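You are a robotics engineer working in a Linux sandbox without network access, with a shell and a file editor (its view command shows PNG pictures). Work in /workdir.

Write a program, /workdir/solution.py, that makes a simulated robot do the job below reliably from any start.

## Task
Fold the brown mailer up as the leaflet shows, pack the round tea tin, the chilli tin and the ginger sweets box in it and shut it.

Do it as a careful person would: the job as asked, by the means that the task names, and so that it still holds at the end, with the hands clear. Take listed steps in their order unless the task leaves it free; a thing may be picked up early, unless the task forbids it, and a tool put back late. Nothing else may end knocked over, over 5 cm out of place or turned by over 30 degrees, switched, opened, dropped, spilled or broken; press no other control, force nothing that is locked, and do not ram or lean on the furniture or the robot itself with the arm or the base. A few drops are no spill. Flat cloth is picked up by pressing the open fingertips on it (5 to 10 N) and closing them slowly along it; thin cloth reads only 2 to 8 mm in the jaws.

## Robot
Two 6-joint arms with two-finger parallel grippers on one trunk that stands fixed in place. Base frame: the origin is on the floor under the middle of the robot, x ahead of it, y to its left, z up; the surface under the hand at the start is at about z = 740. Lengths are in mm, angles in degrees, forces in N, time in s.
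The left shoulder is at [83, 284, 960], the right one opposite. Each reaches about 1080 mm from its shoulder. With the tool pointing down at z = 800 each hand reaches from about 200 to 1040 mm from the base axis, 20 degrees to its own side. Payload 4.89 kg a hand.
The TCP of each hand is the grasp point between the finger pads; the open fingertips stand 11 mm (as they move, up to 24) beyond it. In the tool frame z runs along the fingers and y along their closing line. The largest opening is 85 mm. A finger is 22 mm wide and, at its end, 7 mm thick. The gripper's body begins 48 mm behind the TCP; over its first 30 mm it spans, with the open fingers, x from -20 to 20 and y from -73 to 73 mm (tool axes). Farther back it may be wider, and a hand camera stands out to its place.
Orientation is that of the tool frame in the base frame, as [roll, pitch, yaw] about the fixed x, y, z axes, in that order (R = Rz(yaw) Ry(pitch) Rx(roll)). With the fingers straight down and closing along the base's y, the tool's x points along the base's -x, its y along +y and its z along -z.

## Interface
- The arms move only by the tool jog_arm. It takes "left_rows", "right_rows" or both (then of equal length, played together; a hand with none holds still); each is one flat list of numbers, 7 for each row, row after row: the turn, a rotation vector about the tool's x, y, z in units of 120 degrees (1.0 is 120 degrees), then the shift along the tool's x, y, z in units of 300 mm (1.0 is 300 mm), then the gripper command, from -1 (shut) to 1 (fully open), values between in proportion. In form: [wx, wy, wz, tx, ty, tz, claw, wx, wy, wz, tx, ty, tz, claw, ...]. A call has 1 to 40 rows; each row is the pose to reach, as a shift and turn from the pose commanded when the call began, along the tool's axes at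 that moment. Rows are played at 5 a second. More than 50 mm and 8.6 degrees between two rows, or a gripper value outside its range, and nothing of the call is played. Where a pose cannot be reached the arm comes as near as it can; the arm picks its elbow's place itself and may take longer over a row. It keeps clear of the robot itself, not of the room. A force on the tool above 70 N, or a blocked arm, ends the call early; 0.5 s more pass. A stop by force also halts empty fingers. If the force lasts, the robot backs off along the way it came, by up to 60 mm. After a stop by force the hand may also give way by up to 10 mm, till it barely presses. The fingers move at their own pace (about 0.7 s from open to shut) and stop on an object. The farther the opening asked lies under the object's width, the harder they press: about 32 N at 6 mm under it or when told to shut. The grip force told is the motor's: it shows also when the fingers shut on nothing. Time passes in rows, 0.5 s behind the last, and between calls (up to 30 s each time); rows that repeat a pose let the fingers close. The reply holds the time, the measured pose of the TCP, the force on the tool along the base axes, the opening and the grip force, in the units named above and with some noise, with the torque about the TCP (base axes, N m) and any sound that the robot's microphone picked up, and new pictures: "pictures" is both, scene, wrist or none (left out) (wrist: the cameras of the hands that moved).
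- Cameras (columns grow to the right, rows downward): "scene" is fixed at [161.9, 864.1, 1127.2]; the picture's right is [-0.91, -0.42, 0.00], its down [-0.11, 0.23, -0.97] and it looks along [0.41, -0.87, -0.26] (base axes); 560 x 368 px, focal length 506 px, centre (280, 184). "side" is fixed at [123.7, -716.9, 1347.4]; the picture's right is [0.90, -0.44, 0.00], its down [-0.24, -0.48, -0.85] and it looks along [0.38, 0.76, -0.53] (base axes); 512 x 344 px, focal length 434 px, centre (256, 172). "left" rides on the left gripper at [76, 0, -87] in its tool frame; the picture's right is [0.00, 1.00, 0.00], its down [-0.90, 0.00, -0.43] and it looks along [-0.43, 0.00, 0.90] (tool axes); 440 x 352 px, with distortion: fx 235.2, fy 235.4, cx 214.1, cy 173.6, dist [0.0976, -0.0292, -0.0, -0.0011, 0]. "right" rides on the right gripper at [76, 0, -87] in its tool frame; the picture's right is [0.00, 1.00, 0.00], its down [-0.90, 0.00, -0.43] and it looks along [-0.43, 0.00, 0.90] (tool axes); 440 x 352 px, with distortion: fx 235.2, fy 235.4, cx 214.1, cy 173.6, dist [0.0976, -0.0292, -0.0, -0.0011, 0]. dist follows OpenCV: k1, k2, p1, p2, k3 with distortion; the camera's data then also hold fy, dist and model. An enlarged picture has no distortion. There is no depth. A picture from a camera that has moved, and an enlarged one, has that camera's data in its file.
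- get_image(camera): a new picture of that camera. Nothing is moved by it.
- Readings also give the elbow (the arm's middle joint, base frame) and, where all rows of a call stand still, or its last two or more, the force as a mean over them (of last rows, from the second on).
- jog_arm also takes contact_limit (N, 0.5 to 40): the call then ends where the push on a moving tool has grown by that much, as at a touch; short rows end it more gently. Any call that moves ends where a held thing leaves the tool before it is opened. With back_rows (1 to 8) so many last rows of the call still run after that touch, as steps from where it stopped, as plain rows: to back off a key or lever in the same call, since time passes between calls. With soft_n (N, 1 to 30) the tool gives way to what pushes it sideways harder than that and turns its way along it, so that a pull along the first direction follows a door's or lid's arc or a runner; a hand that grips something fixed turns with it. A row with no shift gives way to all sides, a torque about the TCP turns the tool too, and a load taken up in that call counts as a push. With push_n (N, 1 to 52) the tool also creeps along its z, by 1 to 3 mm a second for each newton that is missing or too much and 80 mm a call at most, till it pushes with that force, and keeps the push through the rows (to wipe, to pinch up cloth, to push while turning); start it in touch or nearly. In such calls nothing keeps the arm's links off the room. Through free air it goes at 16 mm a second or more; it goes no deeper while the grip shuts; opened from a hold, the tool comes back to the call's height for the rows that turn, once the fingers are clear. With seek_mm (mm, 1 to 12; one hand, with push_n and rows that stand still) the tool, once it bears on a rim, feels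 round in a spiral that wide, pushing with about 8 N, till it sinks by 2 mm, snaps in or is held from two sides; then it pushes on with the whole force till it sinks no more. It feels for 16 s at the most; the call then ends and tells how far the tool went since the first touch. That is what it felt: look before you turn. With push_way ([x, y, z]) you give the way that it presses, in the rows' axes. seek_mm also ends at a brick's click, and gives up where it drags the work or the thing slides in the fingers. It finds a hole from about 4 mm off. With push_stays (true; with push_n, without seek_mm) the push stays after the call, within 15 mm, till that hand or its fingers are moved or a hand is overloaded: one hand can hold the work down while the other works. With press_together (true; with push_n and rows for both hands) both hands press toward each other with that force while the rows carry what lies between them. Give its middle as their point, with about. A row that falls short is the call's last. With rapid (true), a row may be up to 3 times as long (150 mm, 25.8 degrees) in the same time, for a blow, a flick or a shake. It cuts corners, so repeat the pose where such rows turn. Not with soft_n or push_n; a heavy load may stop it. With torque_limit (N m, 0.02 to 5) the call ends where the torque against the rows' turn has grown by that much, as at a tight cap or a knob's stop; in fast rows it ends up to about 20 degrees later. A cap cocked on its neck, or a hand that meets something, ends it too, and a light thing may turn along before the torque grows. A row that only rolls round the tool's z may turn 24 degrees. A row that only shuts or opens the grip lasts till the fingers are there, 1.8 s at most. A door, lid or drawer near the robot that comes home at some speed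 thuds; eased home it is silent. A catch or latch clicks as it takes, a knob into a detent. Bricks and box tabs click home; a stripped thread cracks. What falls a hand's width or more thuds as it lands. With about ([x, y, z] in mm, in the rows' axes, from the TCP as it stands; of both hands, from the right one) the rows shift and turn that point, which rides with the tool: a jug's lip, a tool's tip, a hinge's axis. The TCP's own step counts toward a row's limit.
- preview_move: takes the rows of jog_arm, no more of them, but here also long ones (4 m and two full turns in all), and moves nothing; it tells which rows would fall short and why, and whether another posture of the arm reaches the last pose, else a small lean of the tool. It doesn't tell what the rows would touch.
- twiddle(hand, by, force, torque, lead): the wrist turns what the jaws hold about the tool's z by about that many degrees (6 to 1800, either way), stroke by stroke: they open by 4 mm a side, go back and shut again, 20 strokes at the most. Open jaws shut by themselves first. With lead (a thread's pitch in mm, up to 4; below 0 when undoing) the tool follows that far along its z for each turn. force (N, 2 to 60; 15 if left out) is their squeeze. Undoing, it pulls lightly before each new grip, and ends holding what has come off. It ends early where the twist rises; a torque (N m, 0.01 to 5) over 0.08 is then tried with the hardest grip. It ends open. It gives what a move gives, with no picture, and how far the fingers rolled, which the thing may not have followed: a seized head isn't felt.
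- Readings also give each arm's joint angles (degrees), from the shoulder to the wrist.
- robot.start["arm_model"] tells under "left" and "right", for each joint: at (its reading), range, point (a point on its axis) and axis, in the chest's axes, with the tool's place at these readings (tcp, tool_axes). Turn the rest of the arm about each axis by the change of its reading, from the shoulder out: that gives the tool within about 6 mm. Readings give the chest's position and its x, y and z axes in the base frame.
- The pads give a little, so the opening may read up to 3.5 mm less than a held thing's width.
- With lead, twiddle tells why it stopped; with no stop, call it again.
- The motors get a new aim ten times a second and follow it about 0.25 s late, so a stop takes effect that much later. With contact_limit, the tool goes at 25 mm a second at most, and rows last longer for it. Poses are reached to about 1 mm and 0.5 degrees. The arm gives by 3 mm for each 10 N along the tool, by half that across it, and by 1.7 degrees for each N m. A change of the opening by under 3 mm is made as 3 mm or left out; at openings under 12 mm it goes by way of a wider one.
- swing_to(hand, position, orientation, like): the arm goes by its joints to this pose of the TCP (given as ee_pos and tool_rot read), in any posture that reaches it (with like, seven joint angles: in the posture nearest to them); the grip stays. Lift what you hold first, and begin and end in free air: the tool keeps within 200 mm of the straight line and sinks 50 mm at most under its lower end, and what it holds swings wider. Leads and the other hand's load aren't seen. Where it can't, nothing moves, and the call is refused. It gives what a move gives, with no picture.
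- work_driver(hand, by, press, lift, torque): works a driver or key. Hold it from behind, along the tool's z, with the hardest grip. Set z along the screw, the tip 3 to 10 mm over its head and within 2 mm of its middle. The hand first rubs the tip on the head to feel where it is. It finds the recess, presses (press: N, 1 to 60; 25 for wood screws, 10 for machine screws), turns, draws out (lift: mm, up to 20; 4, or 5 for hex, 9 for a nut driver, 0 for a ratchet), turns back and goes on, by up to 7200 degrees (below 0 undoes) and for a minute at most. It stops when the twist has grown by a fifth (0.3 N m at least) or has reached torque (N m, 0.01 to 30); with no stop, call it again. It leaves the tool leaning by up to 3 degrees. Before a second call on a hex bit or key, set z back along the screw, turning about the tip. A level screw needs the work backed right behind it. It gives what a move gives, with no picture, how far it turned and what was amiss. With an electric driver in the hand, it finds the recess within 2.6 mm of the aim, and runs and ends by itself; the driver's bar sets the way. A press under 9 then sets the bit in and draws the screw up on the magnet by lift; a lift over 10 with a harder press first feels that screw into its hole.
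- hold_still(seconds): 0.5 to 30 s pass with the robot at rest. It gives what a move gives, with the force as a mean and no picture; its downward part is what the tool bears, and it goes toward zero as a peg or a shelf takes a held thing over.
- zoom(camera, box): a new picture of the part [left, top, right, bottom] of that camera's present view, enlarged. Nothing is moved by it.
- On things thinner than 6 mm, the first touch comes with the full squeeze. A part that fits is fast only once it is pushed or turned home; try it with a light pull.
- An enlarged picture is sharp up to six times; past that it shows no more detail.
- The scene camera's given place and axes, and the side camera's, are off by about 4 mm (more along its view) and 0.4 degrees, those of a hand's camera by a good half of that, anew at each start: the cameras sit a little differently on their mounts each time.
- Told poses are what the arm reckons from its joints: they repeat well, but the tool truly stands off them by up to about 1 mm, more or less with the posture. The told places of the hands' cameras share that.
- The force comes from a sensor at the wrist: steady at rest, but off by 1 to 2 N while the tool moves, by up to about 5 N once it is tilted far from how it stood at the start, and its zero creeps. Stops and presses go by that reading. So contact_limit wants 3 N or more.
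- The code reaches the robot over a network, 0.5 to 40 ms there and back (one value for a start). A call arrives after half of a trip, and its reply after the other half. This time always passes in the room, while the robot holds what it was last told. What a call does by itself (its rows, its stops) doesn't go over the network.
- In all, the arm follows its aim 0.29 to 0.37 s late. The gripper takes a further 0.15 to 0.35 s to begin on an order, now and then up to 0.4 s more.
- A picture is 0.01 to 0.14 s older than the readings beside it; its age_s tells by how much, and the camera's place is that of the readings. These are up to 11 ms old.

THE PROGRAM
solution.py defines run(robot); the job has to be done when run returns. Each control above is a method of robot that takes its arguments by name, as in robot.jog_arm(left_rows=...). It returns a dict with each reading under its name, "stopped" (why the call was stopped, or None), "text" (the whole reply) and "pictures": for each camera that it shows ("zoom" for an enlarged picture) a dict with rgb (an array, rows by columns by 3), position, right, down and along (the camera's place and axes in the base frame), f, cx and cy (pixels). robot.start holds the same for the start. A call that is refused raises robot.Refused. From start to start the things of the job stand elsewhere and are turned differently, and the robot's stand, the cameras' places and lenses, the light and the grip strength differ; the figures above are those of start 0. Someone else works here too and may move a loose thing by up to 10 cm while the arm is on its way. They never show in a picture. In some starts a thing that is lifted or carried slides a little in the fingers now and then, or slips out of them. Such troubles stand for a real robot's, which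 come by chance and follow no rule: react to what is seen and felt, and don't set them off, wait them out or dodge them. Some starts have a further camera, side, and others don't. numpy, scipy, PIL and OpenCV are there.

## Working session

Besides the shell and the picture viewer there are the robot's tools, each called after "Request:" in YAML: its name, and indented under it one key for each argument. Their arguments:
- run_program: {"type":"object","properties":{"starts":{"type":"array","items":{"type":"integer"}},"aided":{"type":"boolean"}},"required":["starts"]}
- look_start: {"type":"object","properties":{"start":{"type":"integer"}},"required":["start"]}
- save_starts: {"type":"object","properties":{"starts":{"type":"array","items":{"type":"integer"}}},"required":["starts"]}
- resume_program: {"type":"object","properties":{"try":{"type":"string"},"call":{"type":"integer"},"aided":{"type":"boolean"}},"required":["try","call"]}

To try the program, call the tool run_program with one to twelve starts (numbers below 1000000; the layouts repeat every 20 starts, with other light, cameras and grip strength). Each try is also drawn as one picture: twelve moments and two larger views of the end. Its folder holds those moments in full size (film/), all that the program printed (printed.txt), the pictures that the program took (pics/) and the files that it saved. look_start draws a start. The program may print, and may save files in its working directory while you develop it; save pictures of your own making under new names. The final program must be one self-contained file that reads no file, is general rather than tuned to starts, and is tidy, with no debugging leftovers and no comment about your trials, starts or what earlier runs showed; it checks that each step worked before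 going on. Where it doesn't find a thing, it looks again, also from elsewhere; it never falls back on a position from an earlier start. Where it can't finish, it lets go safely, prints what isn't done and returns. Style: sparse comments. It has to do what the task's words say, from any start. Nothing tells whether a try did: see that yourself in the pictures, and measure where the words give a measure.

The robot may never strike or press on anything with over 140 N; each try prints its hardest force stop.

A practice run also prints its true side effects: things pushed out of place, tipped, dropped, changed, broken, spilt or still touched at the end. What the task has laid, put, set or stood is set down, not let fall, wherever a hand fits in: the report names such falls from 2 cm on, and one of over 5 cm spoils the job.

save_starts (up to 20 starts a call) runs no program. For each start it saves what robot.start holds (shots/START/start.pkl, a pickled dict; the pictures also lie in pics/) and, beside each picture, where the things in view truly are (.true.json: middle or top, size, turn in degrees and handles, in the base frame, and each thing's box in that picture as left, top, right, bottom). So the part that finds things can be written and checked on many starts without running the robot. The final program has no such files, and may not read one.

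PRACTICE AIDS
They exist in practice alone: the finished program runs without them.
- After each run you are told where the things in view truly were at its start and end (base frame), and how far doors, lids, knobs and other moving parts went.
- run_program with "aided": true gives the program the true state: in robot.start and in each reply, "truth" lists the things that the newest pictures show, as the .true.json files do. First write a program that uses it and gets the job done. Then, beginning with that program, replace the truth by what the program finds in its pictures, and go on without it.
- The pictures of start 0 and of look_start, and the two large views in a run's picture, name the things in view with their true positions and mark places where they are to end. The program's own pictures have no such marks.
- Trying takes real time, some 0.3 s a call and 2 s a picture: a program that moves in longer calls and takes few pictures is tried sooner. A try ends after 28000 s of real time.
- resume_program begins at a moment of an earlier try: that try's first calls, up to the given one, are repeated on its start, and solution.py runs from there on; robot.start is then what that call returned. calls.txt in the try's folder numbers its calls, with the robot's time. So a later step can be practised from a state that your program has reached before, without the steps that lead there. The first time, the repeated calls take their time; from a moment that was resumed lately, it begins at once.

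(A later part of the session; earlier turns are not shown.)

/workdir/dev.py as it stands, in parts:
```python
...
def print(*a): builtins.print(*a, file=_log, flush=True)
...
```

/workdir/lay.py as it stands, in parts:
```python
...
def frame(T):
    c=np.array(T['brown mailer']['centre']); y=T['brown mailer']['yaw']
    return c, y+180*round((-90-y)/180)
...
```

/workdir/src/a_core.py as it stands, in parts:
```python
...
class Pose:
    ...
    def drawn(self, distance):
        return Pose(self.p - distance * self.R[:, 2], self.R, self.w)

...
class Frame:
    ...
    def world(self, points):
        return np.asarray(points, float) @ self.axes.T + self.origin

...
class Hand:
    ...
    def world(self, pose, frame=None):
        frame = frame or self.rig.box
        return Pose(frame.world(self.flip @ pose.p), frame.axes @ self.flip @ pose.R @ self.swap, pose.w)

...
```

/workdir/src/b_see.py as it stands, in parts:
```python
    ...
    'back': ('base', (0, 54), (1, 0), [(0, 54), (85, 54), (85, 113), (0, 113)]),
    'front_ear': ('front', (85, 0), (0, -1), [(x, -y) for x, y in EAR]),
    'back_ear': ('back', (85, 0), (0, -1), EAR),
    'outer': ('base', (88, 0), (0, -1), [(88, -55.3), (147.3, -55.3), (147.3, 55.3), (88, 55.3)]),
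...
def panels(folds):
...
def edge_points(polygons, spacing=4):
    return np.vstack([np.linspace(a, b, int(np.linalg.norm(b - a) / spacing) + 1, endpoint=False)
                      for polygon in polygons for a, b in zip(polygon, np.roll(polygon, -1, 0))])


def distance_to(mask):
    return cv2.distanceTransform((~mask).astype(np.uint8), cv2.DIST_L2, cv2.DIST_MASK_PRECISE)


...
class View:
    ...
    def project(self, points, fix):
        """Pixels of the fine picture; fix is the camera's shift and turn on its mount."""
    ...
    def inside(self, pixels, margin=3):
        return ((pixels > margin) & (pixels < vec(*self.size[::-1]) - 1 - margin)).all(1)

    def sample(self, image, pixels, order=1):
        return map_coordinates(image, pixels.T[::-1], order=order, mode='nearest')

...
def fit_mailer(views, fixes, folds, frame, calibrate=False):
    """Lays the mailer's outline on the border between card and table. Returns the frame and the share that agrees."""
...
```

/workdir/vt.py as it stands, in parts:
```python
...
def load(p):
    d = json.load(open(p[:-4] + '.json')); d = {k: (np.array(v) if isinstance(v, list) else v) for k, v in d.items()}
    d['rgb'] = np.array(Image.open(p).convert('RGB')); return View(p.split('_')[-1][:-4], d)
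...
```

```bash
cd /workdir; cat src/c_fold.py src/d_goods.py src/e_shut.py
```

```text
DOWN = vec(0, 0, -1)
GRIP_X = -28
REST = at((230, -10, 190), tool(OWN, OWN, 15))


def press(hand, x, y, lean, opening=0, depth=8):
    def spot(z):
        return at((x, y, z), tool(OWN, OWN, lean), opening, x=11)

    hand.go([spot(110), spot(14)])
    hand.go(spot(-depth), step=5)


def leave(hand):
    pose = hand.now()
    pose = pose.open(pose.w + 8 if pose.w else 0)
    hand.go([pose.moved(z=20), pose.moved(z=115), REST])


def feel_floor(hand, finger, place):
    """The height at which the finger just bears on the table, as felt on the card. finger(place, z) is its pose."""
    hand.go([finger(place, 100), finger(place, 12)], step=45)
    depth = hand.feel(finger(place, 7), DOWN)
    if depth is None:
        raise Trouble('the blank was not felt')
    return 3.8 - depth


def feel_edge(hand, finger, edge):
    """Feels for the edge that should lie at that place. Returns the floor's height and the edge's place, or None."""
    floor, inward = feel_floor(hand, finger, edge - 17), finger(0, 0).p - finger(1, 0).p
    for start in (edge + 7, edge + 11):
        hand.go([hand.now().moved(z=4), finger(start + 1, 8)])
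        gap = hand.feel(finger(start, floor), inward, least=3.5)
        if gap is not None:
            return floor, start - gap
        floor -= 0.6
    hand.go(hand.now().moved(z=8))
    return floor + 1.2, None


def cramped(hand, frame, margin=0):
    """Whether the blank's front edge is too near the shoulder for the hand to lift it."""
    return hand.reach(frame.world((GRIP_X, -120, 0))) < 332 + margin


def near_trunk(frame, margin=0):
    return np.linalg.norm(frame.world((GRIP_X, -160, 0))[:2]) < 194 + margin


def push_edge(hand, course, edge, y, opening):
    """Pushes the flat blank through these frames with both fingertips, by an edge that faces their +X."""
    def fingers(x, z):
        return at((x, y, z), tool(OWN, ACROSS, 12), opening, x=-11)

    hand.rig.box = course[0]
    z = feel_floor(hand, fingers, edge - 25) + 0.7
    hand.go([fingers(edge - 25, 10), fingers(edge + 6, 10), fingers(edge + 6, z), fingers(edge + 6, z)], step=15)
    hand.go([hand.local(hand.world(fingers(edge, z), frame)) for frame in course], step=12)
    hand.rig.box = course[-1]
    hand.go([fingers(edge + 5, z + 1), fingers(edge + 5, 60)])


def push_left(hand):
    """The course is bent so that the blank stays against both fingers."""
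    course = [hand.rig.box]
    by_end = course[0].yaw > -92 and hand.reach(course[0].world((211, 0, 0))) > 280
    while cramped(hand, course[-1], 14):
        skew = course[-1].yaw + 90
        turn = -np.clip(skew, 0, 1.1) if by_end else np.clip(-skew, 0, 0.8)
        drift = 1.5 if by_end else 2 * turn - 1.7
        course.append(course[-1].moved(y=53, yaw=turn).moved(-10, drift - 53))
    push_edge(hand, course, *((213.7, 0, 58) if by_end else (134.7, 78, 16)))


def push_back(hand):
    course = [hand.rig.box]
    while near_trunk(course[-1], 10):
        course.append(course[-1].moved(y=5))
    push_edge(hand, [frame.moved(yaw=-90) for frame in course], 112.7, 0, 58)
    hand.rig.box = course[-1]


def front_grip(base, wall, opening=0, load=0, hinge=55):
    """Fingers on the front wall, with the base swung up about the back crease and the wall about its own."""
    y, z = (108 - load) * unit(base) + 34 * unit(base + wall)
    return at((GRIP_X, hinge - y, 1.5 + z), tool(OWN, BACK, base + wall - 90), opening)


def lift_front(hand):
    """Pries the blank up by its front edge till the crease sets, then again from under that edge, and grips it."""
    def finger(y, z, opening=50):
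        return at((GRIP_X, 54 - y, z), tool(OWN, FRONT, 6), opening, y=opening / 2)

    def prying(angle, slack=0):
        y, z = (166.7 - np.interp(angle, [0, 8, 25, 60], [2, 3, 4, 8]) + slack) * unit(angle)
        return finger(y, floor + z)

    def lifting(angle):
        y, z = (166.7 - np.interp(angle, [30, 50], [3, 0])) * unit(angle)
        return finger(y, floor + z - np.interp(angle, [3, 14, 30], [7, 16, 24]), np.interp(angle, [15, 45, 70], [70, 50, 25]))

    floor, edge = feel_edge(hand, finger, 166.7)
    if edge is not None:
        hand.rig.box = hand.rig.box.moved(y=166.7 - edge)
        hand.go([prying(a) for a in range(0, 58, 3)], step=15)
        hand.go([prying(a, np.interp(a, [10, 35, 57], [12, 12, 2])) for a in range(51, 8, -6)])
    hand.go([lifting(3).moved(y=-13)] * 2 + [lifting(a) for a in range(3, 73, 3)] + [front_grip(70, 20, 20)] + [front_grip(70, 20)] * 4)
    return hand.read('opening') > 1.5


def pinning(z):
    return at((20 - GRIP_X, 95, z), tool(315, 45, 44), y=-6.5)


def pin_back(hand):
    hand.go([pinning(120), pinning(14)])
    hand.go(pinning(-8), step=5)


def unpin(hand):
    hand.go([pinning(20), pinning(40).moved(40, 30), pinning(150).moved(160, 30), REST.moved(z=30)])


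def raise_base(hand):
    hand.go([front_grip(a, f, load=load) for a, f, load in ((76, 16, 1.5), (82, 12, 3), (88, 9, 4.5), (92, 8, 4.5))])


def lay_base(hand):
    """Creases the back wall well past square, then lays the base down, which stands up the front wall."""
    hand.go([front_grip(a, np.interp(a, [92, 130], [8, -8]), load=np.interp(a, [92, 140], [4.5, 3]))
             for a in [*range(96, 136, 5), 136, 136, 136]])
    hand.go([front_grip(a, np.interp(a, [110, 130], [3, -8]), load=np.interp(a, [90, 110, 140], [-4, 0, 3]))
             for a in range(130, 74, -6)])
    hand.go([front_grip(a, np.interp(a, [0, 70], [90, 5]), load=np.interp(a, [0, 20, 55, 70], [0, 1, 1, -2]))
             for a in range(70, -1, -5)] + [front_grip(0, 90, hinge=54)] * 2)


def slide_to(hand, frame):
    grip = hand.now()
    hand.rig.box = frame
    hand.go([grip.moved(z=1), grip, grip], step=15, turn=4)


def wall_poke(end, angle, radius=50, tilt=5):
    """Shut fingers against the outside of the back (end = 1) or front (end = -1) wall."""
    R, normal = tool(OWN, 90 * end, tilt), vec(0, -end * sind(angle), cosd(angle))
    point = vec(-30, end * (54 + radius * cosd(angle)), 1.5 + radius * sind(angle))
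    return at(point - normal * (1.5 + (SHUT_TIP @ R.T @ normal).max()), R)


def set_walls(hand, holder):
    """Overbends the back and front walls so that they stay upright."""
    def back(angle, radius=50):
        return wall_poke(1, angle, radius, np.interp(angle, [95, 140], [38, 8]))

    def above(y, z=260):
        return at((-30, y, z), tool(OWN))

    press(holder, 172, 0, 25, opening=72, depth=10)
    grip = hand.now().open(30)
    hand.go([grip] * 3 + [grip.moved(0, -15, 70)])
    hand.go([above(-20), above(200, 250), wall_poke(1, 48, 205, 10), wall_poke(1, 62, 200, 20), wall_poke(1, 76, 200, 30),
             back(90, 200), back(92, 125), back(95)] + [back(a) for a in [*range(100, 150, 8), 150, 150]])
    hand.rig.wait(30)
    hand.go([back(a) for a in range(142, 90, -8)] + [back(85).moved(y=15), back(85, 150).moved(y=25), above(120)])
    hand.go([above(-40), above(-125, 100), above(-125, 18)] + [wall_poke(-1, a).moved(0, -6, -10) for a in (45, 55)]
            + [wall_poke(-1, a) for a in [*range(70, 151, 8), 152, 152]])
    hand.rig.wait(30)
    hand.go([wall_poke(-1, a, r) for a, r in ((142, 50), (132, 51), (120, 54), (108, 58), (96, 64))] + [above(-65, 110)])
    leave(holder)


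def ear_poke(end, angle):
    out, normal = vec(cosd(angle), -end * sind(angle), 0), vec(-sind(angle), -end * cosd(angle), 0)
    if end > 0:
        forward, outward = np.interp(angle, [10, 100], [0, 19]), np.interp(angle, [50, 150], [45, 14])
    else:
        forward, outward = np.interp(angle, [0, 40, 90, 140], [4, 2, -3, -5]), np.interp(angle, [30, 80], [32, 22])
    point = vec(85, end * 55, 7 + 4 * max(0, sind(angle))) + np.interp(angle, [30, 60], [38, 33]) * out - 1.5 * normal
    return poke(point, normal, spin('x', forward) @ spin('y', outward) @ tool(FRONT))


def fold_ear(hand, end):
    start, last = ear_poke(end, -15).moved(y=24 * end), ear_poke(end, 70)
    way = [start.moved(50, -70, 100), start.moved(60, 0, 60)] if end > 0 else [start.moved(z=75)]
    hand.go(way + [start] + [ear_poke(end, a) for a in [*range(-15, 155, 10), 155, 155]])
    hand.rig.wait(15)
    hand.go([ear_poke(end, a) for a in range(143, 70, -12)] + [last, last.moved(50, 0, 75)])


def square_walls(hand):
    def back(y):
        return poke((70, y, 30), vec(0, -1, 0), spin('x', -22) @ spin('y', 45) @ tool(FRONT))

    def front(y):
        return poke((65, -y, 40), vec(0, 1, 0), spin('y', 8) @ tool(FRONT))

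    behind, before = back(82), front(105)
    way = [behind.moved(110, 0, 50), behind.moved(40, 0, 8), behind]
    hand.go([behind.moved(110, -60, 80)] + way + [back(y) for y in (72, 64, 59, 56, 54.5, 54.5, 54.5, 60, 72)] + way[::-1])
    hand.go([before.moved(70, 0, 60), before.moved(z=40), before]
            + [front(y) for y in (80, 70, 62, 57, 54.5, 54.5, 54.5, 60, 75)] + [front(80).moved(z=50)])


def pry_side(hand):
    """Bends the inner wall up by its edge, far enough for a finger to get under it afterwards."""
    def finger(x, z):
        return at((x, 0, z), tool(FRONT, OWN, 5), 40, y=-20)

    def arc(angle, load):
        return finger(*(vec(146.4, floor) + 6.7 * unit(max(angle / 2, angle - 16)) + (57 - load) * unit(angle)))

    hand.go([finger(194, 100)] * 2)
    free = hand.force()
    floor, edge = feel_edge(hand, finger, 211)
    if edge is None:
        raise Trouble('the side edge was not felt')
    hand.rig.box, load, last = hand.rig.box.moved(hand.side * (edge - 210.1)), 2.0, 0
    for angle in (8, 22, 40, 58, 78):
        hand.go([arc(a, load) for a in [*np.linspace(last, angle, 5), angle, angle]], step=10)
        push = (hand.force() - free)[::2] @ unit(angle)
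        load, last = load + np.clip((4.5 - push) / 3.5, -1, 1), angle
    hand.go([arc(a, np.interp(a, [30, 45, 78], [-20, -6, load])) for a in range(70, 25, -8)])


def roll_pose(outer, inner, radius, opening=None):
    """One finger on the inner wall; with no opening given, the other leans on the upright outer wall."""
    touch = (vec(88, 1.5) + 59.3 * unit(outer) + 6.7 * unit(outer + np.clip(inner - outer - 20, 20, 88))
             + radius * unit(inner) + 1.5 * unit(inner - 90))
    normal, pad, lean = unit(inner + 90), touch, 42
    for _ in range(4):
        if opening is None:
            span = pad - (89, min(50, pad[1]))
            lean, width = np.degrees(np.arctan2(span[1], -span[0])), np.hypot(*span)
        else:
            width = np.clip((pad[1] - 16) / sind(lean), 0, opening)
        across, up = unit(180 - lean), unit(90 - lean)
        corners = np.array([0 * across, 6.5 * across, 13 * across + 6.5 * up])
        if inner > 180 - lean - 1e-9:
            pad = touch - corners[np.argmax(corners @ normal)]
        else:
            pad = touch - normal * (corners @ normal).max() - 3 * across
    return at((pad[0], -4, pad[1]), tool(FRONT, OWN, lean), width, y=width / 2)


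def rolled(inner):
    return roll_pose(90, inner, np.interp(inner, [150, 190, 218, 246], [16, 21, 30, 50]))


def roll_side(hand, first):
    """Stands the outer wall up from its first angle against the ears and rolls the inner wall over them."""
    def rising(outer):
        return roll_pose(outer, outer + np.interp(outer, [40, 88], [54, 58]), np.interp(outer, [40, 88], [18, 16]), 36)

    start = rising(first).moved(62)
    hand.go([hand.now().moved(30, 0, 10), start.moved(z=30), start, start.moved(-30), start.moved(-50)]
            + [rising(a) for a in range(first, 89, 4)] + [rolled(150)])
    hand.go([rolled(a) for a in [*range(154, 247, 4), 246, 246]], turn=4)


def astride(opening, z, x=84.6):
    return at((x, -4, z), tool(FRONT), opening)


def click_side(hand):
    """A rising pinch lifts the tabs along the base; eased off, the fingers rub them down into their slots."""
    heard = hand.rig.clicks
    for x in (87, 88, 86):
        hand.go([astride(w, 15 + i, 89.5 - max(w, 9) / 2) for i, w in enumerate((27, 24, 21, 18, 15, 12, 6, 0, 0))] + [astride(0, 21)])
        hand.go([astride(13, 20, x)] * 4)
        hand.go([astride(13, 9, x)] * 2, step=2)
        if hand.rig.clicks > heard:
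            break
        hand.go([astride(27, 12, 77)] * 3)
    hand.go([astride(30, 11)] * 4 + [astride(30, 75)])


def seat_side(hand):
    hand.go([astride(0, 75)] * 4 + [astride(0, 67)])
    hand.go([astride(0, 53)] * 3, step=4)
    hand.go([astride(0, 64), astride(0, 90)])


class Grip:
    """A way to hold a good: the fingers shut along the frame's X and lean to its front."""

    def __init__(self, good, frame, width, slant, floor):
        self.good, self.frame, self.width, self.slant, self.floor = good, frame, width, slant, floor
        self.usual = (width, slant) == (good.width, good.slant)
        self.wide = self.pose(0, 0, floor, spare=min(8 if floor else 20, 85 - width))

    def pose(self, x, y, z, spare=-10):
        """With the good's bottom at that place."""
        return at((x, y, z + self.good.height - 13), tool(FRONT, FRONT, self.slant), self.width).open(self.width + spare)

    def room(self, hand, obstacles):
        """How near the open gripper comes to these points on its way down."""
        pose = hand.world(self.wide, self.frame)
        boxes = vec(((-11, pose.w / 2, 0), (11, pose.w / 2 + 13, 42)), ((-19, 0, 38), (19, pose.w / 2 + 32, 100)),
                    ((-54, 0, 99), (40, 42, 300)), ((0, 0, 109), (100, 16, 145)))
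        points = np.vstack([(obstacles - pose.moved(z=z).tip()) @ pose.R for z in range(0, 220, 15)])
        points = np.c_[points[:, 0], np.abs(points[:, 1]), -points[:, 2]]
        return min(np.linalg.norm(points - np.clip(points, low, high), axis=1).min() for low, high in boxes)


def grips(good, floor):
    """The usual grips come first."""
    turns = (0, 20, -20, 45, -45, 70, -70, 90, -90)
    for slant in (good.slant, 4, 15):
        if good.round:
            yield from (Grip(good, Frame(*good.frame.origin[:2], turn - 90), good.width, slant, floor) for turn in turns)
        else:
            yield Grip(good, good.frame, good.width, slant, floor)
            yield Grip(good, good.frame.moved(yaw=90 if good.frame.yaw < -90 else -90), good.length, slant, floor)


def grasp(hand, grip):
    """Goes down round the good and shuts the fingers; tells whether it is held."""
    hand.travel(grip.wide.moved(z=32), grip.frame)
    if hand.go(grip.wide, grip.frame, contact_limit=8) is None:
        hand.go([grip.pose(0, 0, grip.floor)] * 5, grip.frame)
        if holds(hand, grip):
            return True
    let_go = hand.now(grip.frame).open(grip.wide.w)
    hand.go([let_go] * 4 + [let_go.moved(z=80)], grip.frame)
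    return False


def holds(hand, grip):
    return abs(hand.read('opening') - grip.width) < 4.5


def carry(hand, grip, way, frame):
    """Lifts the good, takes it along the way, lowers it till it stands and lets go. Tells whether it got there."""
    x, y, _ = way[-1]
    lifted = hand.now(frame).moved(z=72 if grip.floor else 32)
    for pose in [lifted] + [grip.pose(*point) for point in way] + [grip.pose(x, y, 18)]:
        if hand.go(pose, frame) or not holds(hand, grip):
            hand.go([hand.now(frame).moved(z=40)] * 2, frame)
            return False
    hand.go(grip.pose(x, y, -7), frame, contact_limit=4)
    held, pose = holds(hand, grip), hand.now(frame).open(grip.width + 5)
    hand.go([pose] * 4 + [pose.drawn(30)], frame)
    return held


def nudge(hand, good, start, end, y):
    """Pushes a tin along the tray's floor with the shut fingers."""
    def spot(x, z=11):
        return at((x + good.radius + 12, y, z), tool(FRONT, FRONT, good.slant))

    hand.go([spot(start + 9, 45)] * 4)
    if hand.go(spot(start + 9), contact_limit=5) is None:
        hand.go([spot(end), spot(end), spot(end + 4)], step=8)


def clamp(hand):
    grip = at((84.6, -22, 40), spin('x', 15) @ tool(FRONT), 34)
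    hand.go([grip.drawn(70).moved(10), grip.drawn(45), grip]
            + [at((84.6, -22, 40), grip.R, w) for w in (20, 12, 0, 0, 0, 0)])
    if not 6 < hand.read('opening') < 14:
        raise Trouble(f'the {hand.name} wall is not in the fingers')


def unclamp(hand):
    grip = hand.now().open(30)
    hand.go([grip] * 4 + [grip.drawn(50), grip.drawn(80).moved(40), REST])


def wing_poke(angle):
    out, normal = vec(cosd(angle), -sind(angle), 0), vec(-sind(angle), -cosd(angle), 0)
    R = spin('x', np.interp(angle, [0, 90, 160], [-12, 8, 25])) @ spin('y', np.interp(angle, [0, 90], [45, 30])) @ tool(FRONT)
    return poke(vec(77, 54.5, 73) + 35 * out - 1.5 * normal, normal, R)


def fold_wing(hand):
    start, last = wing_poke(-20).moved(y=10), wing_poke(70)
    hand.go([start.moved(60, -80, 50), start.moved(60, 0, 20), start] + [wing_poke(a) for a in [*range(-15, 166, 10), 165]])
    hand.rig.wait(10)
    hand.go([wing_poke(a) for a in range(153, 70, -12)] + [last, last.moved(60, -30, 40), REST])


def along(angle):
    """The direction that is tipped forward from the vertical by the angle."""
    return vec(0, -sind(angle), cosd(angle))


def on_lid(angle, distance=104.3):
    return vec(0, 55, 60.5) + distance * along(angle)


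def fold_flap(hand):
    def grip(bend, opening=0, radius=24):
        lid = -bend / 8.5
        point = on_lid(lid) + (10, 0, 0) + radius * along(lid + bend)
        return at(point, spin('x', lid + bend) @ tool(OWN, OWN, 15), opening)

    hand.go([grip(0, 40, 85).moved(60, -70), grip(0, 40, 85), grip(0, 40)] + [grip(0)] * 5)
    if hand.read('opening') < 1.5:
        raise Trouble('the flap is not in the fingers')
    hand.go([grip(a) for a in [*range(6, 85, 6), 85, 85, *range(79, 49, -6)]] + [grip(48, 30)] * 4 + [grip(48, 30, 75)])


def bear_on_wall(hand):
    """Holds the tray down with one finger on the wall's top, out of the lid's way."""
    def spot(z):
        return at((86, 20, z), tool(FRONT, OWN, 35), 16, y=8)

    hand.go([spot(120).moved(40), spot(68).moved(3)])
    hand.go([spot(62)] + [spot(52)] * 3, step=5)


def cage(lid):
    """The rear finger on the lid, the front one bending the flap in."""
    flap = lid + np.interp(lid, [0, 22, 42, 54, 62, 70], [46, 72, 106, 124, 124, 116])
    lean = np.interp(lid, [25, 54, 62, 70], [0, 6, 12, 17])
    pad = on_lid(lid) + 30 * along(flap) + 1.5 * along(flap - 90)
    normal, across = along(lid - 90), along(lean - 90)
    width = np.clip(((on_lid(lid) - pad) @ normal + 1.5) / (across @ normal), 40, 80)
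    return at(pad + across * width / 2, spin('x', lean) @ tool(OWN), width)


def tuck_lid(hand):
    def pushing(lid):
        opening = cage(70).w
        point = on_lid(lid, np.interp(lid, [70, 78], [58, 72])) + 1.5 * along(lid - 90)
        return at(point, spin('x', np.interp(lid, [70, 78], [17, 0])) @ tool(OWN), opening, y=-opening / 2)

    hand.go([cage(0).moved(0, -40, 40), cage(0).moved(z=40), cage(0)])
    hand.go([cage(a) for a in range(2, 71, 2)], step=10)
    hand.go([pushing(a) for a in range(72, 91, 2)] + [pushing(90).moved(z=-2.5)] * 3, step=10)
    hand.rig.wait(20)
    hand.go([pushing(90).moved(z=10), pushing(90).moved(z=110)], step=15)


def reopen_lid(hand):
    """Pushes a lid that has sprung up back by the flap's edge."""
    def spot(lid):
        return at(on_lid(lid) + 52.7 * along(lid + 45) - (0, 10, 18), tool(OWN))

    hand.travel(spot(55).moved(y=-20))
    hand.go([spot(a) for a in range(55, -20, -5)] + [spot(-15).moved(0, -50, 0), spot(-15).moved(0, -50, 60)])
```

```bash
cd /workdir; cat src/f_job.py; cat dev.py; cat vt.py
```

```text
class Job(Rig):
    def __init__(self, robot):
        super().__init__(robot)
        self.fixes = {camera: np.zeros(6) for camera in ('left', 'right', 'scene', 'side')}
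        self.tea = Good('round tea tin', 'blue', 49, 49, 22, slant=15)
        self.chilli = Good('chilli tin', 'red', 43, 43, 24, slant=4)
        self.ginger = Good('ginger sweets box', 'yellow', 70, 42, 20, slant=10)
        self.goods = [self.tea, self.chilli, self.ginger]
        self.plan = self.station = None
        self.folds = FLAT

    def view(self, hand, pose=None, frame=None):
        if pose:
            hand.travel(pose, frame)
        return View(hand.name, self.robot.get_image(camera=hand.name)['pictures'][hand.name])

    def aside(self, hand):
        hand.go(at((400, 20, 310), tool(FRONT), 85), step=45, turn=8)

    def survey(self):
        views = [View(camera, picture) for camera, picture in self.reply['pictures'].items()]
        for hand in (self.left, self.right):
            hand.go(hand.now().moved(z=320 - hand.now().tip()[2]))
        blank = Plan(views, self.fixes).find_blank()
        for x, y in ((80, 50), (300, 50), (80, 250)):
            if blank is None:
                views += [self.view(hand, at((x + 80, y, 330), tool(FRONT), 85)) for hand in (self.left, self.right)]
                blank = Plan(views, self.fixes).find_blank()
        if blank is None:
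            raise Trouble('the mailer was not found')
        self.box = Frame(*blank.world((0, 75, 0))[:2], -90)
        for hand in (self.right, self.left):
            self.aside(self.other(hand))
            for _ in range(2):
                near = [self.view(hand, at((0, 0, 300), tool(camera), 85)) for camera in (OWN, FRONT, ACROSS)]
                blank = Plan(near, self.fixes).find_blank() or blank
                place, share = fit_mailer(near, self.fixes, FLAT, blank, calibrate=True)
                if share > 0.6:
                    break
            views += near
        views.append(self.view(self.left, at((330, 10, 300), tool(FRONT), 85)))
        self.box, self.plan = place, Plan(views, self.fixes)
        for good in self.goods:
            if not self.spot(good, views[-4:]):
                self.search(good)
        self.choose_places()

    def choose_places(self):
        """Where both arms have room, given the leaflet at the back."""
        free = np.uint8(self.plan.table + self.plan.card >= 1)
        for good in self.goods:
            cv2.circle(free, self.plan.cell(good.frame.origin)[::-1], int((good.radius + 30) / Plan.CELL), 1, -1)
        free = cv2.morphologyEx(free, cv2.MORPH_CLOSE, np.ones((4, 4), np.uint8))
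        x = self.box.origin[0]
        (row, first), (_, last) = self.plan.cell(vec(x + 230, -320)), self.plan.cell(vec(x, 0))
        blocked = np.flatnonzero((free[row:, first:last] == 0).sum(1) >= 4)
        limit = x + 230 + Plan.CELL * (blocked[0] if len(blocked) else 100)
        x = np.clip(limit - 190, 410, 480)
        self.station = Frame(x, np.interp(x, [410, 480], [-125, -145]), np.interp(x, [410, 480], [-82, -88]))

    def spot(self, good, views):
        found = [good.find(view, self.fixes[view.camera]) for view in views]
        found = [item for item in found if item and item[0] < 1.3]
        if found:
            good.frame = min(found, key=lambda item: item[0])[1]
        return bool(found)

    def search(self, good):
        square = Frame(*self.box.origin[:2], -90)
        for x, y, camera in ((330, 60, FRONT), (130, 20, FRONT), (330, -60, FRONT), (200, 0, OWN), (520, 60, FRONT), (330, 200, FRONT)):
            if self.spot(good, [self.view(self.left, at((x, y, 300), tool(camera), 85), square)]):
                return
        raise Trouble(f'the {good.name} was not found')

    def locate(self, hand, folds):
        """Finds the mailer again, wherever it has got to."""
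        views, self.folds = [], folds
        for camera in (FRONT, OWN):
            views.append(self.view(hand, at((0, 40 if folds else 75, 280), tool(camera), 85)))
            place, share = fit_mailer(views, self.fixes, folds, self.box)
            if share < 0.6:
                starts = [self.box.moved(x, y) for x in (-70, 0, 70) for y in (-70, 0, 70)]
                place, share = max((fit_mailer(views, self.fixes, folds, start) for start in starts), key=lambda item: item[1])
            if share >= 0.6:
                self.box = place
                return views[-1]
        raise Trouble('the mailer does not look as it should')

    def by_tray(self, good, margin=0):
        return self.folds == TRAY and (np.abs(self.box.local(good.frame.origin)[:2]) < vec(88, 54) + margin).all()

    def pick(self, good):
        hand = self.left
        for _ in range(6):
            aim = good.frame
            if self.by_tray(good, 120):
                view = self.locate(hand, TRAY)
            else:
                view = self.view(hand, at((0, 0, 110), tool(FRONT, FRONT, 15), 85), aim)
            if not self.spot(good, [view]):
                self.search(good)
            if np.linalg.norm(good.frame.origin - aim.origin) < 30:
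                obstacles = np.vstack([self.box.world(edge_points(panels(self.folds).values()))]
                                      + [other.outline() for other in self.goods if other is not good])
                grip = max(grips(good, 3 * self.by_tray(good)), key=lambda grip: min(grip.room(hand, obstacles), 5))
                if grasp(hand, grip):
                    return grip
        raise Trouble(f'the {good.name} could not be picked up')

    def in_the_way(self, point, radius):
        x, y, _ = self.station.local(point)
        return x > -(285 if y < 130 + radius else 170) - radius

    def parking_place(self, good):
        room = distance_to(self.plan.table < 1) * Plan.CELL
        places = [vec(x, y, TABLE) for x in range(300, 720, 10) for y in range(60, 420, 10)]
        places = [p for p in places if not self.in_the_way(p, good.radius + 10) and room[self.plan.cell(p)] > good.radius + 15
                  and all(other.distance(p[None])[0] > good.radius + 30 for other in self.goods if other is not good)]
        if not places:
            raise Trouble(f'no free place for the {good.name}')
        return Frame(*min(places, key=lambda p: np.linalg.norm(p - good.frame.origin))[:2], -90)

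    def park(self, grip):
        good, place = grip.good, self.parking_place(grip.good)
        way = [(0, 0, 32)]
        if self.by_tray(good, 120):
            gate = place.local(self.box.world((-205, 0, 0)))
            way.insert(0, (-gate[0], gate[1], 72 if grip.floor else 32))
        if carry(self.left, grip, way, place):
            good.frame = place
        else:
            self.search(good)

    def clear_way(self):
        for good in sorted(self.goods, key=lambda good: -good.frame.origin[1]):
            for _ in range(4):
                if self.in_the_way(good.frame.origin, good.radius):
                    self.park(self.pick(good))

    def place_blank(self):
        self.left.travel(REST.moved(80, 0, 40), self.station)
        for _ in range(5):
            self.locate(self.right, FLAT)
            if cramped(self.right, self.box):
                push_left(self.right)
            elif near_trunk(self.box):
                push_back(self.right)
            else:
                return
        raise Trouble('the blank could not be brought within reach')

    def grip_front(self):
        """Pins the back wall and gets the front wall into the right hand, the rest of the blank swung up."""
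        for _ in range(3):
            self.place_blank()
            self.right.travel(at((60, -70, 200), tool(OWN), 50))
            pin_back(self.left)
            place, share = fit_mailer([self.view(self.right)], self.fixes, FLAT, self.box)
            unmoved = share > 0.6 and np.linalg.norm(place.origin - self.box.origin) < 6
            if unmoved and any(lift_front(self.right) for _ in range(3)):
                return
            self.right.travel(REST.moved(z=60))
            unpin(self.left)
        raise Trouble('the front wall could not be lifted')

    def stand_walls(self):
        self.grip_front()
        raise_base(self.right)
        unpin(self.left)
        lay_base(self.right)
        slide_to(self.right, self.station)
        set_walls(self.right, self.left)
        self.locate(self.right, WALLS)
        self.right.go(REST)

    def fold_ears(self):
        left, right = self.left, self.right
        press(right, 50, -9, 22)
        for end in (1, -1):
            fold_ear(left, end)
        left.go(REST)
        press(left, 50, -9, 22)
        leave(right)
        for end in (1, -1):
            fold_ear(right, end)
        square_walls(right)

    def roll_sides(self):
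        self.lock_side(self.right)
        clamp(self.right)
        leave(self.left)
        self.lock_side(self.left)
        self.left.go(REST)
        unclamp(self.right)

    def lock_side(self, hand):
        pry_side(hand)
        heard = self.clicks
        for first in (0, 44):
            roll_side(hand, first)
            click_side(hand)
            seat_side(hand)
            if self.clicks > heard:
                return
        raise Trouble(f'the {hand.name} wall did not click home')

    def pack(self):
        self.right.go(REST.moved(60, 0, 60))
        self.locate(self.left, TRAY)
        self.put_in(self.tea, -17, 23, -41)
        self.put_in(self.chilli, -17, -23, -42)
        self.put_in(self.ginger, 23, 0)
        self.left.travel(REST.moved(z=60))

    def put_in(self, good, x, y, pushed_to=None):
        hand = self.left
        for _ in range(6):
            grip = self.pick(good)
            if not grip.usual:
                self.park(grip)
                continue
            way = [] if grip.floor else [(190, 0, 32), (140, 0, 72)]
            arrived = carry(hand, grip, way + [(x, y, 72)], self.box)
            if arrived and pushed_to:
                nudge(hand, good, x, pushed_to, y)
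            if not self.spot(good, [self.locate(hand, TRAY)]):
                self.search(good)
            if arrived and (np.abs(self.box.local(good.outline())[:, :2]) < (72, 56)).all():
                return
        raise Trouble(f'the {good.name} could not be put in')

    def fold_lid(self):
        left, right = self.left, self.right
        clamp(left)
        slide_to(left, Frame(max(self.station.origin[0], 470), -140, -90))
        fold_wing(right)
        clamp(right)
        unclamp(left)
        fold_wing(left)
        fold_flap(left)
        unclamp(right)

    def shut(self):
        for again in (False, True, True):
            bear_on_wall(self.right)
            if again:
                reopen_lid(self.left)
            tuck_lid(self.left)
            self.left.go(REST)
            leave(self.right)
            view = self.view(self.right, at((0, 40, 280), tool(FRONT), 85))
            self.right.go(REST)
            (_, shut), (ajar_at, ajar) = (fit_mailer([view], self.fixes, folds, self.box) for folds in (SHUT, AJAR))
            if shut > max(ajar, 0.75):
                return
            self.box = ajar_at
        raise Trouble('the lid does not stay shut')

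    def let_go(self, hand):
        opening = hand.read('opening')
        hand.aim = hand.measured().open(hand.aim.w)
        if opening > max(hand.aim.w + 5, 35):
            hand.go(hand.now().moved(z=-hand.now().tip()[2]), contact_limit=4)
        pose = hand.now().open(min(opening + 8, 85))
        hand.go([pose] * 4 + [pose.drawn(60)])
        hand.travel(REST.moved(z=80))

    def steps(self):
        return [self.survey, self.clear_way, self.stand_walls, self.fold_ears, self.roll_sides, self.pack, self.fold_lid, self.shut]


def run(robot):
    job = Job(robot)
    steps = job.steps()
    try:
        while steps:
            steps[0]()
            steps.pop(0)
        print('The mailer is folded, packed and shut.')
    except (Trouble, robot.Refused) as trouble:
        print(f'Stopped: {trouble}. Not done:', ', '.join(step.__name__.replace('_', ' ') for step in steps))
        for hand in (job.left, job.right):
            with suppress(Trouble, robot.Refused):
                job.let_go(hand)
# development hooks: logging, truth snaps, resume
import builtins, pickle, os, traceback, functools
from PIL import Image
np.set_printoptions(precision=1, suppress=True, linewidth=200, formatter={'float': lambda x: '%.1f' % x})
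_log = open('log.txt', 'a')
def print(*a): builtins.print(*a, file=_log, flush=True)
class Spy:
    def __init__(s, robot): s._r = robot; s.start = dict(robot.start); s.start.setdefault('arm_model', {'left': {'point': [[60, 420, 0]]}, 'right': {'point': [[60, -420, 0]]}}); s.Refused = robot.Refused; s.n = 0; s.truth = {}; s.job = None; s.last = {}
    def __getattr__(s, k):
        f = getattr(s._r, k)
        def g(**kw):
            r = f(**kw); s.n += 1; s.last = {t['name']: t for t in r.get('truth', [])} if r.get('pictures') else {}
            s.truth.update(s.last)
            extra = [l for l in r['text'].split('\n') if l and not l.startswith(('time', 'left_', 'right_', 'chest', 'left joints', 'right joints', 'stops so far'))]
            if k in ('jog_arm', 'hold_still') and extra and 'as was asked' not in r['text']: print('  [%d]' % s.n, str(extra)[:230])
            return r
        return g
def fr(f): return '(%.1f,%.1f,%.1f)' % (*f.origin[:2], f.yaw)
def show(job, tag='', hands='lr'):
    print('[%d] %s' % (job.robot.n, tag), *['| %s %s F%s w%.0f' % (h.name[0], h.real().tip(), h.force(), h.read('opening')) for h in (job.left, job.right) if h.name[0] in hands])
def delta(job, force=False):
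    o = []; seen = job.__dict__.setdefault('seen', {})
    for k, t in sorted(job.robot.last.items()):
        if 'now' in t and k.startswith('brown'):
            if abs(t['now'] - seen.get(k, 0)) > 2.5: o.append('%s %.0f' % (k[13:].replace('right ', 'R').replace('left ', 'L').replace(' wall', '').replace('wall ', ''), t['now'])); seen[k] = t['now']
        elif k == 'brown mailer':
            v = np.r_[job.box.local(t['centre'])[:2], wrap(t['yaw'] - job.box.yaw, 180), t['tilt']]
            if force or abs(v - seen.get(k, 99)).max() > 1.2: o.insert(0, 'box%s' % v); seen[k] = v
    return ', '.join(o)
def snap(job, tag, p=(0, 0, 50), size=380, cam='scene'):
    if not SNAP: return
    c = job.fixed[cam if cam in job.fixed else 'scene']; cam = cam if cam in job.fixed else 'scene'; d = job.box.world(p) - c['position']; z = d @ c['along']
    u, v = c['f'] * d @ c['right'] / z + c['cx'], c['f'] * d @ c['down'] / z + c['cy']
    Ht, Wd = c['rgb'].shape[:2]; a = min(Wd / 2, c['f'] * size / z / 2); b = a * Ht / Wd
    u = min(max(u, a), Wd - a); v = min(max(v, b), Ht - b)
    r = job.robot.zoom(camera=cam, box=[int(u - a), int(v - b), int(u + a), int(v + b)]); os.makedirs('s', exist_ok=True)
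    Image.fromarray(r['pictures']['zoom']['rgb']).save('s/%03d_%s.png' % (job.robot.n, tag))
    print('   <%d %s>' % (job.robot.n, tag), delta(job))
def keep(job, tag):
    d = {k: v for k, v in job.__dict__.items() if k not in ('robot', 'reply', 'left', 'right', 'goods', 'tea', 'chilli', 'ginger')}
    flat = lambda v: ('F', v.origin, v.yaw) if isinstance(v, Frame) else ('P', v.__dict__) if isinstance(v, Plan) else ('V', v)
    pickle.dump(dict(n=job.robot.n, d={k: flat(v) for k, v in d.items()}, aim=[(h.aim.p, h.aim.R, h.aim.w) for h in (job.left, job.right)], goods=[flat(g.frame) for g in job.goods]), open('mark_%s.pkl' % tag, 'wb'))
def load(job, run, tag):
    import glob
    s = pickle.load(open(glob.glob('/workdir/runs/%s*/mark_%s.pkl' % (run, tag))[0], 'rb'))
    def un(v):
        if v[0] == 'F': return Frame(*v[1][:2], v[2], v[1][2])
        if v[0] == 'P': p = Plan.__new__(Plan); p.__dict__.update(v[1]); return p
        return v[1]
    job.__dict__.update({k: un(v) for k, v in s['d'].items()}); job.robot.n = s['n']
    for h, a in zip((job.left, job.right), s['aim']): h.aim = Pose(*a)
    for g, v in zip(job.goods, s['goods']): g.frame = un(v)
def watch(name, picture=True):
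    f = globals()[name]
    @functools.wraps(f)
    def g(hand, *a, **k):
        r = f(hand, *a, **k); job = hand.rig
        show(job, '%s %s%s' % (name, hand.name[0], '' if r is None else ' -> %s' % (np.round(r, 1) if isinstance(r, float) else r)), hand.name[0])
        if picture: snap(job, name + hand.name[0])
        return r
    globals()[name] = g
_feel, _fit, _spot, _locate = Hand.feel, fit_mailer, Job.spot, Job.locate
def feel(s, start, way, **k): r = _feel(s, start, way, **k); print('   feel', way, r and round(r, 1)); return r
def fit_mailer(views, fixes, folds, frame, calibrate=False):
    f, sh = _fit(views, fixes, folds, frame, calibrate)
    if calibrate or sh > 0.5: print('   fit', fr(f), 'share %.2f' % sh, np.round(fixes[views[0].camera], 2).tolist() if calibrate else '')
    return f, sh
def spot(s, good, views):
    floor = s.folds == TRAY; r = _spot(s, good, views); t = s.robot.truth.get(good.name)
    print('   spot', good.name[:6], r and fr(good.frame), 'err %s' % (good.frame.origin[:2] - t['centre'][:2]) if r and t else '', 'in box %s' % s.box.local(good.frame.origin)[:2] if floor and r else ''); return r
def locate(s, hand, folds):
    was = s.box; v = _locate(s, hand, folds); print('   locate moved', was.local(s.box.origin)[:2], '%.1f' % (s.box.yaw - was.yaw), delta(s, True)); return v
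Hand.feel, Job.spot, Job.locate = feel, spot, locate
def play(robot, first=None, last=None, resume=None, job=None):
    if job is None: job = Job(Spy(robot)); job.fixed = {k: p for k, p in robot.start.get('pictures', {}).items() if k in ('scene', 'side')}
    if resume: load(job, *resume)
    steps = job.steps(); names = [s.__name__ for s in steps]
    try:
        for step in steps[names.index(first) if first else 0:names.index(last) + 1 if last else None]:
            keep(job, step.__name__); print('-- %s n=%d t=%.0f' % (step.__name__, job.robot.n, job.reply['time'])); step()
            if step.__name__ == 'survey': print('   box', fr(job.box), 'station', fr(job.station))
        keep(job, 'end'); print('-- end n=%d t=%.0f' % (job.robot.n, job.reply['time']))
    except Exception:
        print(traceback.format_exc()[-600:]); show(job, 'FAIL'); globals()['SNAP'] = True; snap(job, 'fail', size=600); snap(job, 'fail', size=600, cam='side')
    return job
SNAP = True
def begin(robot, resume):
    job = Job(Spy(robot)); job.fixed = {k: p for k, p in robot.start.get('pictures', {}).items() if k in ('scene', 'side')}
    load(job, *resume); return job
def truebox(job):
    r = job.robot.zoom(camera='scene', box=[200, 100, 560, 330]); t = job.robot.truth['brown mailer']
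    return Frame(*t['centre'][:2], job.box.yaw + wrap(t['yaw'] - job.box.yaw, 180))
def TRACE(hand, tag, p=(0, 0, 50), size=380): show(hand.rig, tag, hand.name[0]); snap(hand.rig, tag, p, size)
def angles(job, *names):
    job.robot.zoom(camera='scene', box=[100, 60, 560, 368]); T = job.robot.last
    if 'side' in job.fixed and any('brown mailer ' + n not in T for n in names): job.robot.zoom(camera='side', box=[0, 0, 512, 344]); T = dict(job.robot.last, **T)
    b = T.get('brown mailer'); o = 'box%s ' % job.box.local(b['centre'])[:2] if b else ''
    return o + ' '.join('%s %.1f' % (n, T['brown mailer ' + n]['now']) for n in names if 'brown mailer ' + n in T)
def tab(job, hand, tag=''):
    s = hand.name; T = {}
    need = ['brown mailer %s %s' % (s, n) for n in ('outer wall', 'wall top', 'inner wall')]
    for cam in ('scene', 'side', hand.name, job.other(hand).name):
        if cam == 'side' and 'side' not in job.fixed or all(n in T for n in need): continue
        job.robot.get_image(camera=cam); T.update(job.robot.last)
    T = dict(job.robot.truth, **T); o, t, i = [T[n]['now'] for n in need]
    p = vec(88, 1.5) + 59.3 * unit(o) + 6.7 * unit(o + t) + 59.7 * unit(o + t + i)
    b = T['brown mailer']
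    print('%-14s o %.1f t %.1f i %.1f tab %s' % (tag, o, t, i, p), 'tip', hand.real().tip(), 'F', hand.force(), 'w %.1f' % hand.read('opening'), 'box', job.box.local(b['centre'])[:2] * (hand.side, 1), 'tilt', b['tilt'], 'clicks', job.clicks)
import glob, json, sys
exec(''.join(open(f).read() for f in sorted(glob.glob('/workdir/src/*.py'))))
from PIL import Image
def load(p):
    d = json.load(open(p[:-4] + '.json')); d = {k: (np.array(v) if isinstance(v, list) else v) for k, v in d.items()}
    d['rgb'] = np.array(Image.open(p).convert('RGB')); return View(p.split('_')[-1][:-4], d)
GOODS = [Good('tea', 'blue', 49, 49, 22, 0), Good('chilli', 'red', 43, 43, 24, 0), Good('ginger', 'yellow', 70, 42, 20, 0)]
if __name__ == '__main__':
    for p in sys.argv[1:]:
        v = load(p); o = []
        for g in GOODS:
            r = g.find(v, np.zeros(6)); o.append('%s %s' % (g.name, r and '%.2f (%.0f,%.0f,%.0f)' % (r[0], *r[1].origin[:2], r[1].yaw)))
        print(p[-14:], *o, sep=' | ')
```

```bash
cd /workdir; ./L 074_start102 | cut -c1-220; ls runs/074_start102/pics runs/074_start102/s
```

```text
/workdir/runs/074_start102
-- survey n=0 t=0
   fit (419.3,-99.0,-104.2) share 0.70 [0.24, -0.73, -0.25, 0.08, 0.49, -0.02]
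   fit (419.7,-98.3,-104.5) share 0.71 [-1.65, 0.51, 2.41, 0.03, 0.19, -0.02]
   spot round  (421.5,196.5,-85.8) err [0.5 -0.5] 
   spot chilli (491.7,264.4,-87.9) err [0.7 -0.6] 
   spot ginger (640.0,159.5,-22.2) err [1.0 -0.5] 
   box (419.7,-98.3,-104.5) station (480.0,-145.0,-88.0)
-- clear_way n=18 t=33
   spot ginger (639.5,159.3,-21.8) err [0.5 -0.7] 
[23] grasp l -> True | l [304.3 148.6 7.0] F[0.2 0.3 1.5] w42
[28] carry l -> True | l [261.0 216.3 36.6] F[-0.0 -0.4 -0.1] w47
-- stand_walls n=28 t=52
   fit (419.2,-98.6,-104.2) share 0.70 
   locate moved [0.4 -0.4] 0.3 box[-1.7 0.4 -0.8 0.0]
   fit (419.4,-97.8,-104.3) share 0.59 
   fit (419.6,-98.8,-104.2) share 0.71 
   locate moved [0.1 0.4] -0.0 box[-1.8 -0.0 -0.8 0.0]
   fit (419.8,-97.7,-104.3) share 0.59 
   fit (419.6,-98.5,-104.2) share 0.69 
   locate moved [-0.3 -0.0] -0.0 box[-1.6 0.0 -0.8 0.0]
   fit (419.9,-97.8,-104.3) share 0.59 
Traceback (most recent call last):
  File "dev.py", line 80, in play
    keep(job, step.__name__); print('-- %s n=%d t=%.0f' % (step.__name__, job.robot.n, job.reply['time'])); step()
                                                                                                            ~~~~^^
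  File "sol.py", line 1067, in stand_walls
    self.grip_front()
    ~~~~~~~~~~~~~~~^^
  File "sol.py", line 1064, in grip_front
    raise Trouble('the front wall could not be lifted')
Trouble: the front wall could not be lifted

[55] FAIL | l [231.7 -10.7 219.5] F[-0.4 -0.4 -0.2] w0 | r [229.4 -10.1 250.7] F[-0.4 0.4 -0.2] w0
   <56 fail> 
   <57 fail> 
runs/074_start102/pics:
000_left.json
000_left.png
000_right.json
000_right.png
000_scene.json
000_scene.png
000_side.json
000_side.png
006_right.json
006_right.png
008_right.json
008_right.png
011_right.json
011_right.png
015_left.json
015_left.png
017_left.json
017_left.png
020_left.json
020_left.png
022_left.json
022_left.png
025_left.json
025_left.png
039_right.json
039_right.png
044_right.json
044_right.png
051_right.json
051_right.png
056_right.json
056_right.png
063_right.json
063_right.png
068_right.json
068_right.png
072_zoom.json
072_zoom.png
073_zoom.json
073_zoom.png

runs/074_start102/s:
056_fail.png
057_fail.png
```

```bash
cd /workdir; cat > dbgfit.py <<'E'
from vt import *
def overlay(p, folds, frame, fix, out):
    v = load(p); im = cv2.resize(v.picture['rgb'], None, fx=2, fy=2, interpolation=cv2.INTER_LINEAR).copy()
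    m = np.zeros_like(im); m[v.card] = (200,120,40); m[v.table] = (40,160,80)
    for poly in panels(folds).values():
        px = v.project(frame.world(edge_points([poly], 6)), fix)
        for q in px:
            for I in (im, m): cv2.circle(I, tuple(np.int32(q).tolist()), 1, (255,0,255), -1)
    Image.fromarray(np.hstack([im, m])).save(out)
if __name__ == '__main__':
    overlay(sys.argv[1], globals()[sys.argv[2]], Frame(*map(float, sys.argv[3].split(','))), np.array(eval(sys.argv[4]), float), 'v/o.png')
E
python3 dbgfit.py runs/074_start102/pics/044_right.png FLAT 419.4,-97.8,-104.3 "[0.24, -0.73, -0.25, 0.08, 0.49, -0.02]"; cp v/o.png v/o1.png;  python3 dbgfit.py runs/074_start102/pics/039_right.png FLAT 419.4,-97.8,-104.3 "[0.24, -0.73, -0.25, 0.08, 0.49, -0.02]"
```

```text
(no output)
```

View /workdir/v/o.png

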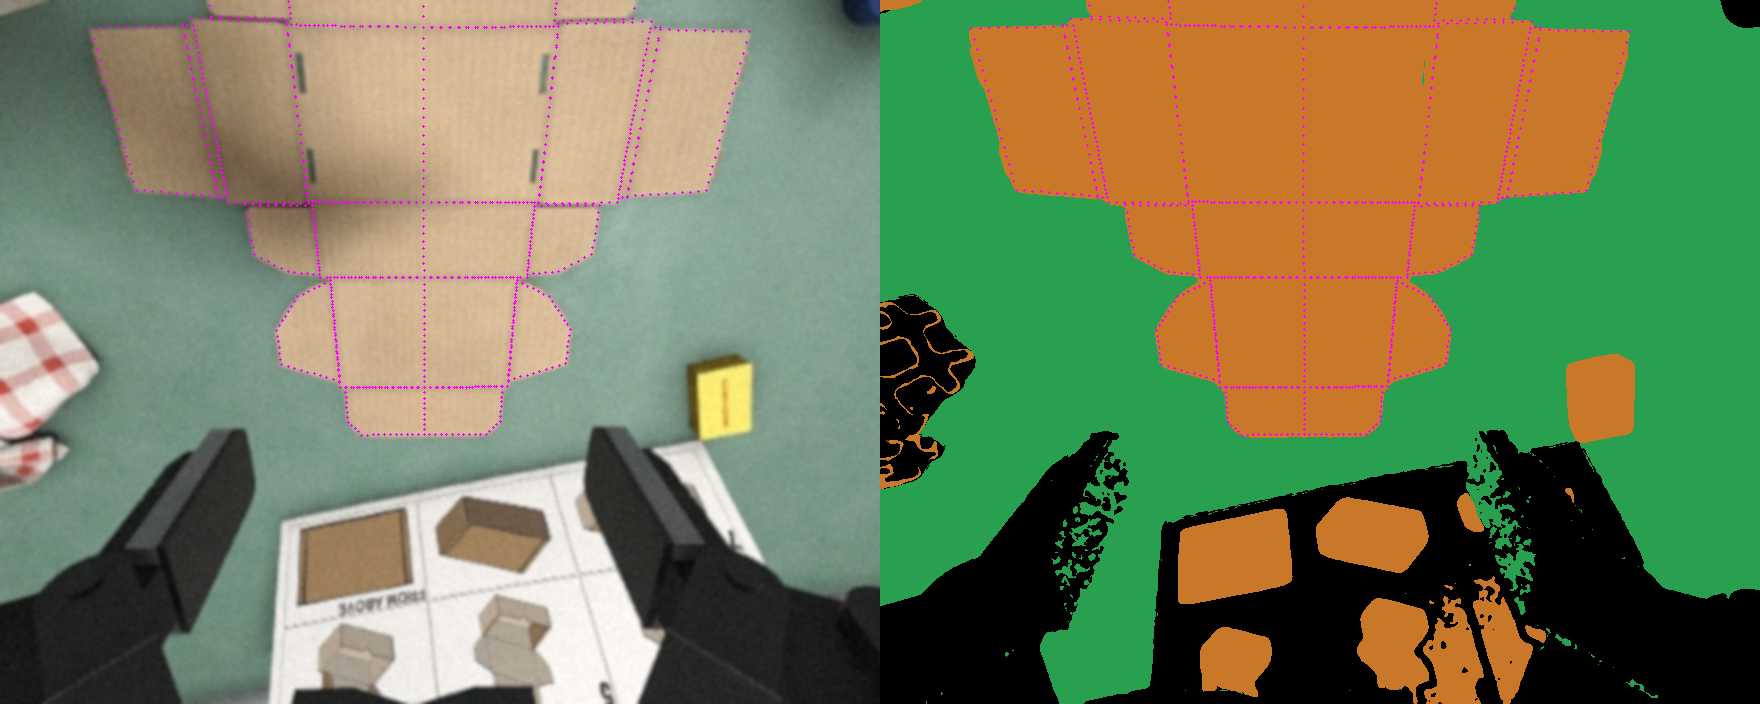

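```bash
cd /workdir; grep -h "fit (" runs/074_start*/log.txt | awk '{print $4}' | sort -n | uniq -c | awk '{printf "%s:%s ", $2, $1}'; echo; cat > dbg2.py <<'E'
from vt import *
def look(p, folds, frame, fix):
    v = load(p); shapes = panels(folds); place, share = fit_mailer([v], {v.camera: fix}, folds, frame)
    loose = ('lid', 'wing', 'flap', 'front_ear', 'back_ear') * (folds in (WALLS, TRAY)) + ('front', 'back') * (folds == WALLS)
    points = edge_points([polygon for (name, _), polygon in shapes.items() if name not in loose])
    pixels = v.project(place.world(points), fix)
    depth = v.sample(distance_to(~v.drawn([place.world(p) for p in shapes.values()], fix)), pixels)
    clear = np.minimum(v.sample(v.to_card, pixels), v.sample(v.to_table, pixels)) < 1
    ok = v.inside(pixels, 8) & (depth < 2.2) & clear
    g = v.sample(v.to_card - v.to_table, pixels[ok])
    print(share, np.percentile(g, [5, 25, 50, 75, 95]))
    im = cv2.resize(v.picture['rgb'], None, fx=2, fy=2, interpolation=cv2.INTER_LINEAR).copy()
    for q, e in zip(pixels[ok], g - np.median(g)): cv2.circle(im, tuple(np.int32(q).tolist()), 2, (0,0,255) if abs(e) < 1.5 else (255,0,0), -1)
    return im
if __name__ == '__main__':
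    fix = np.array([0.24, -0.73, -0.25, 0.08, 0.49, -0.02])
    Image.fromarray(np.hstack([look('runs/074_start102/pics/%s_right.png' % n, FLAT, Frame(419.4,-97.8,-104.3), fix) for n in ('039', '044')])).save('v/o.png')
E
python3 dbg2.py
```

```text
0.59:3 0.65:1 0.66:1 0.67:1 0.68:3 0.69:5 0.70:16 0.71:7 0.72:1 0.73:2 0.74:10 0.75:3 0.77:2 0.80:1 0.82:1 0.83:4 0.85:1 0.86:1 0.87:2 0.88:4 0.90:2 0.92:10 0.93:13 0.94:6 0.95:2 0.97:3 
0.6950959488272921 [-27.89787674  -3.32642221  -1.38463378  -1.0926761   -0.53226277]
0.5891472868217055 [-22.52187958  -6.57628751  -1.41552579  -1.06935418   1.3516423 ]
```

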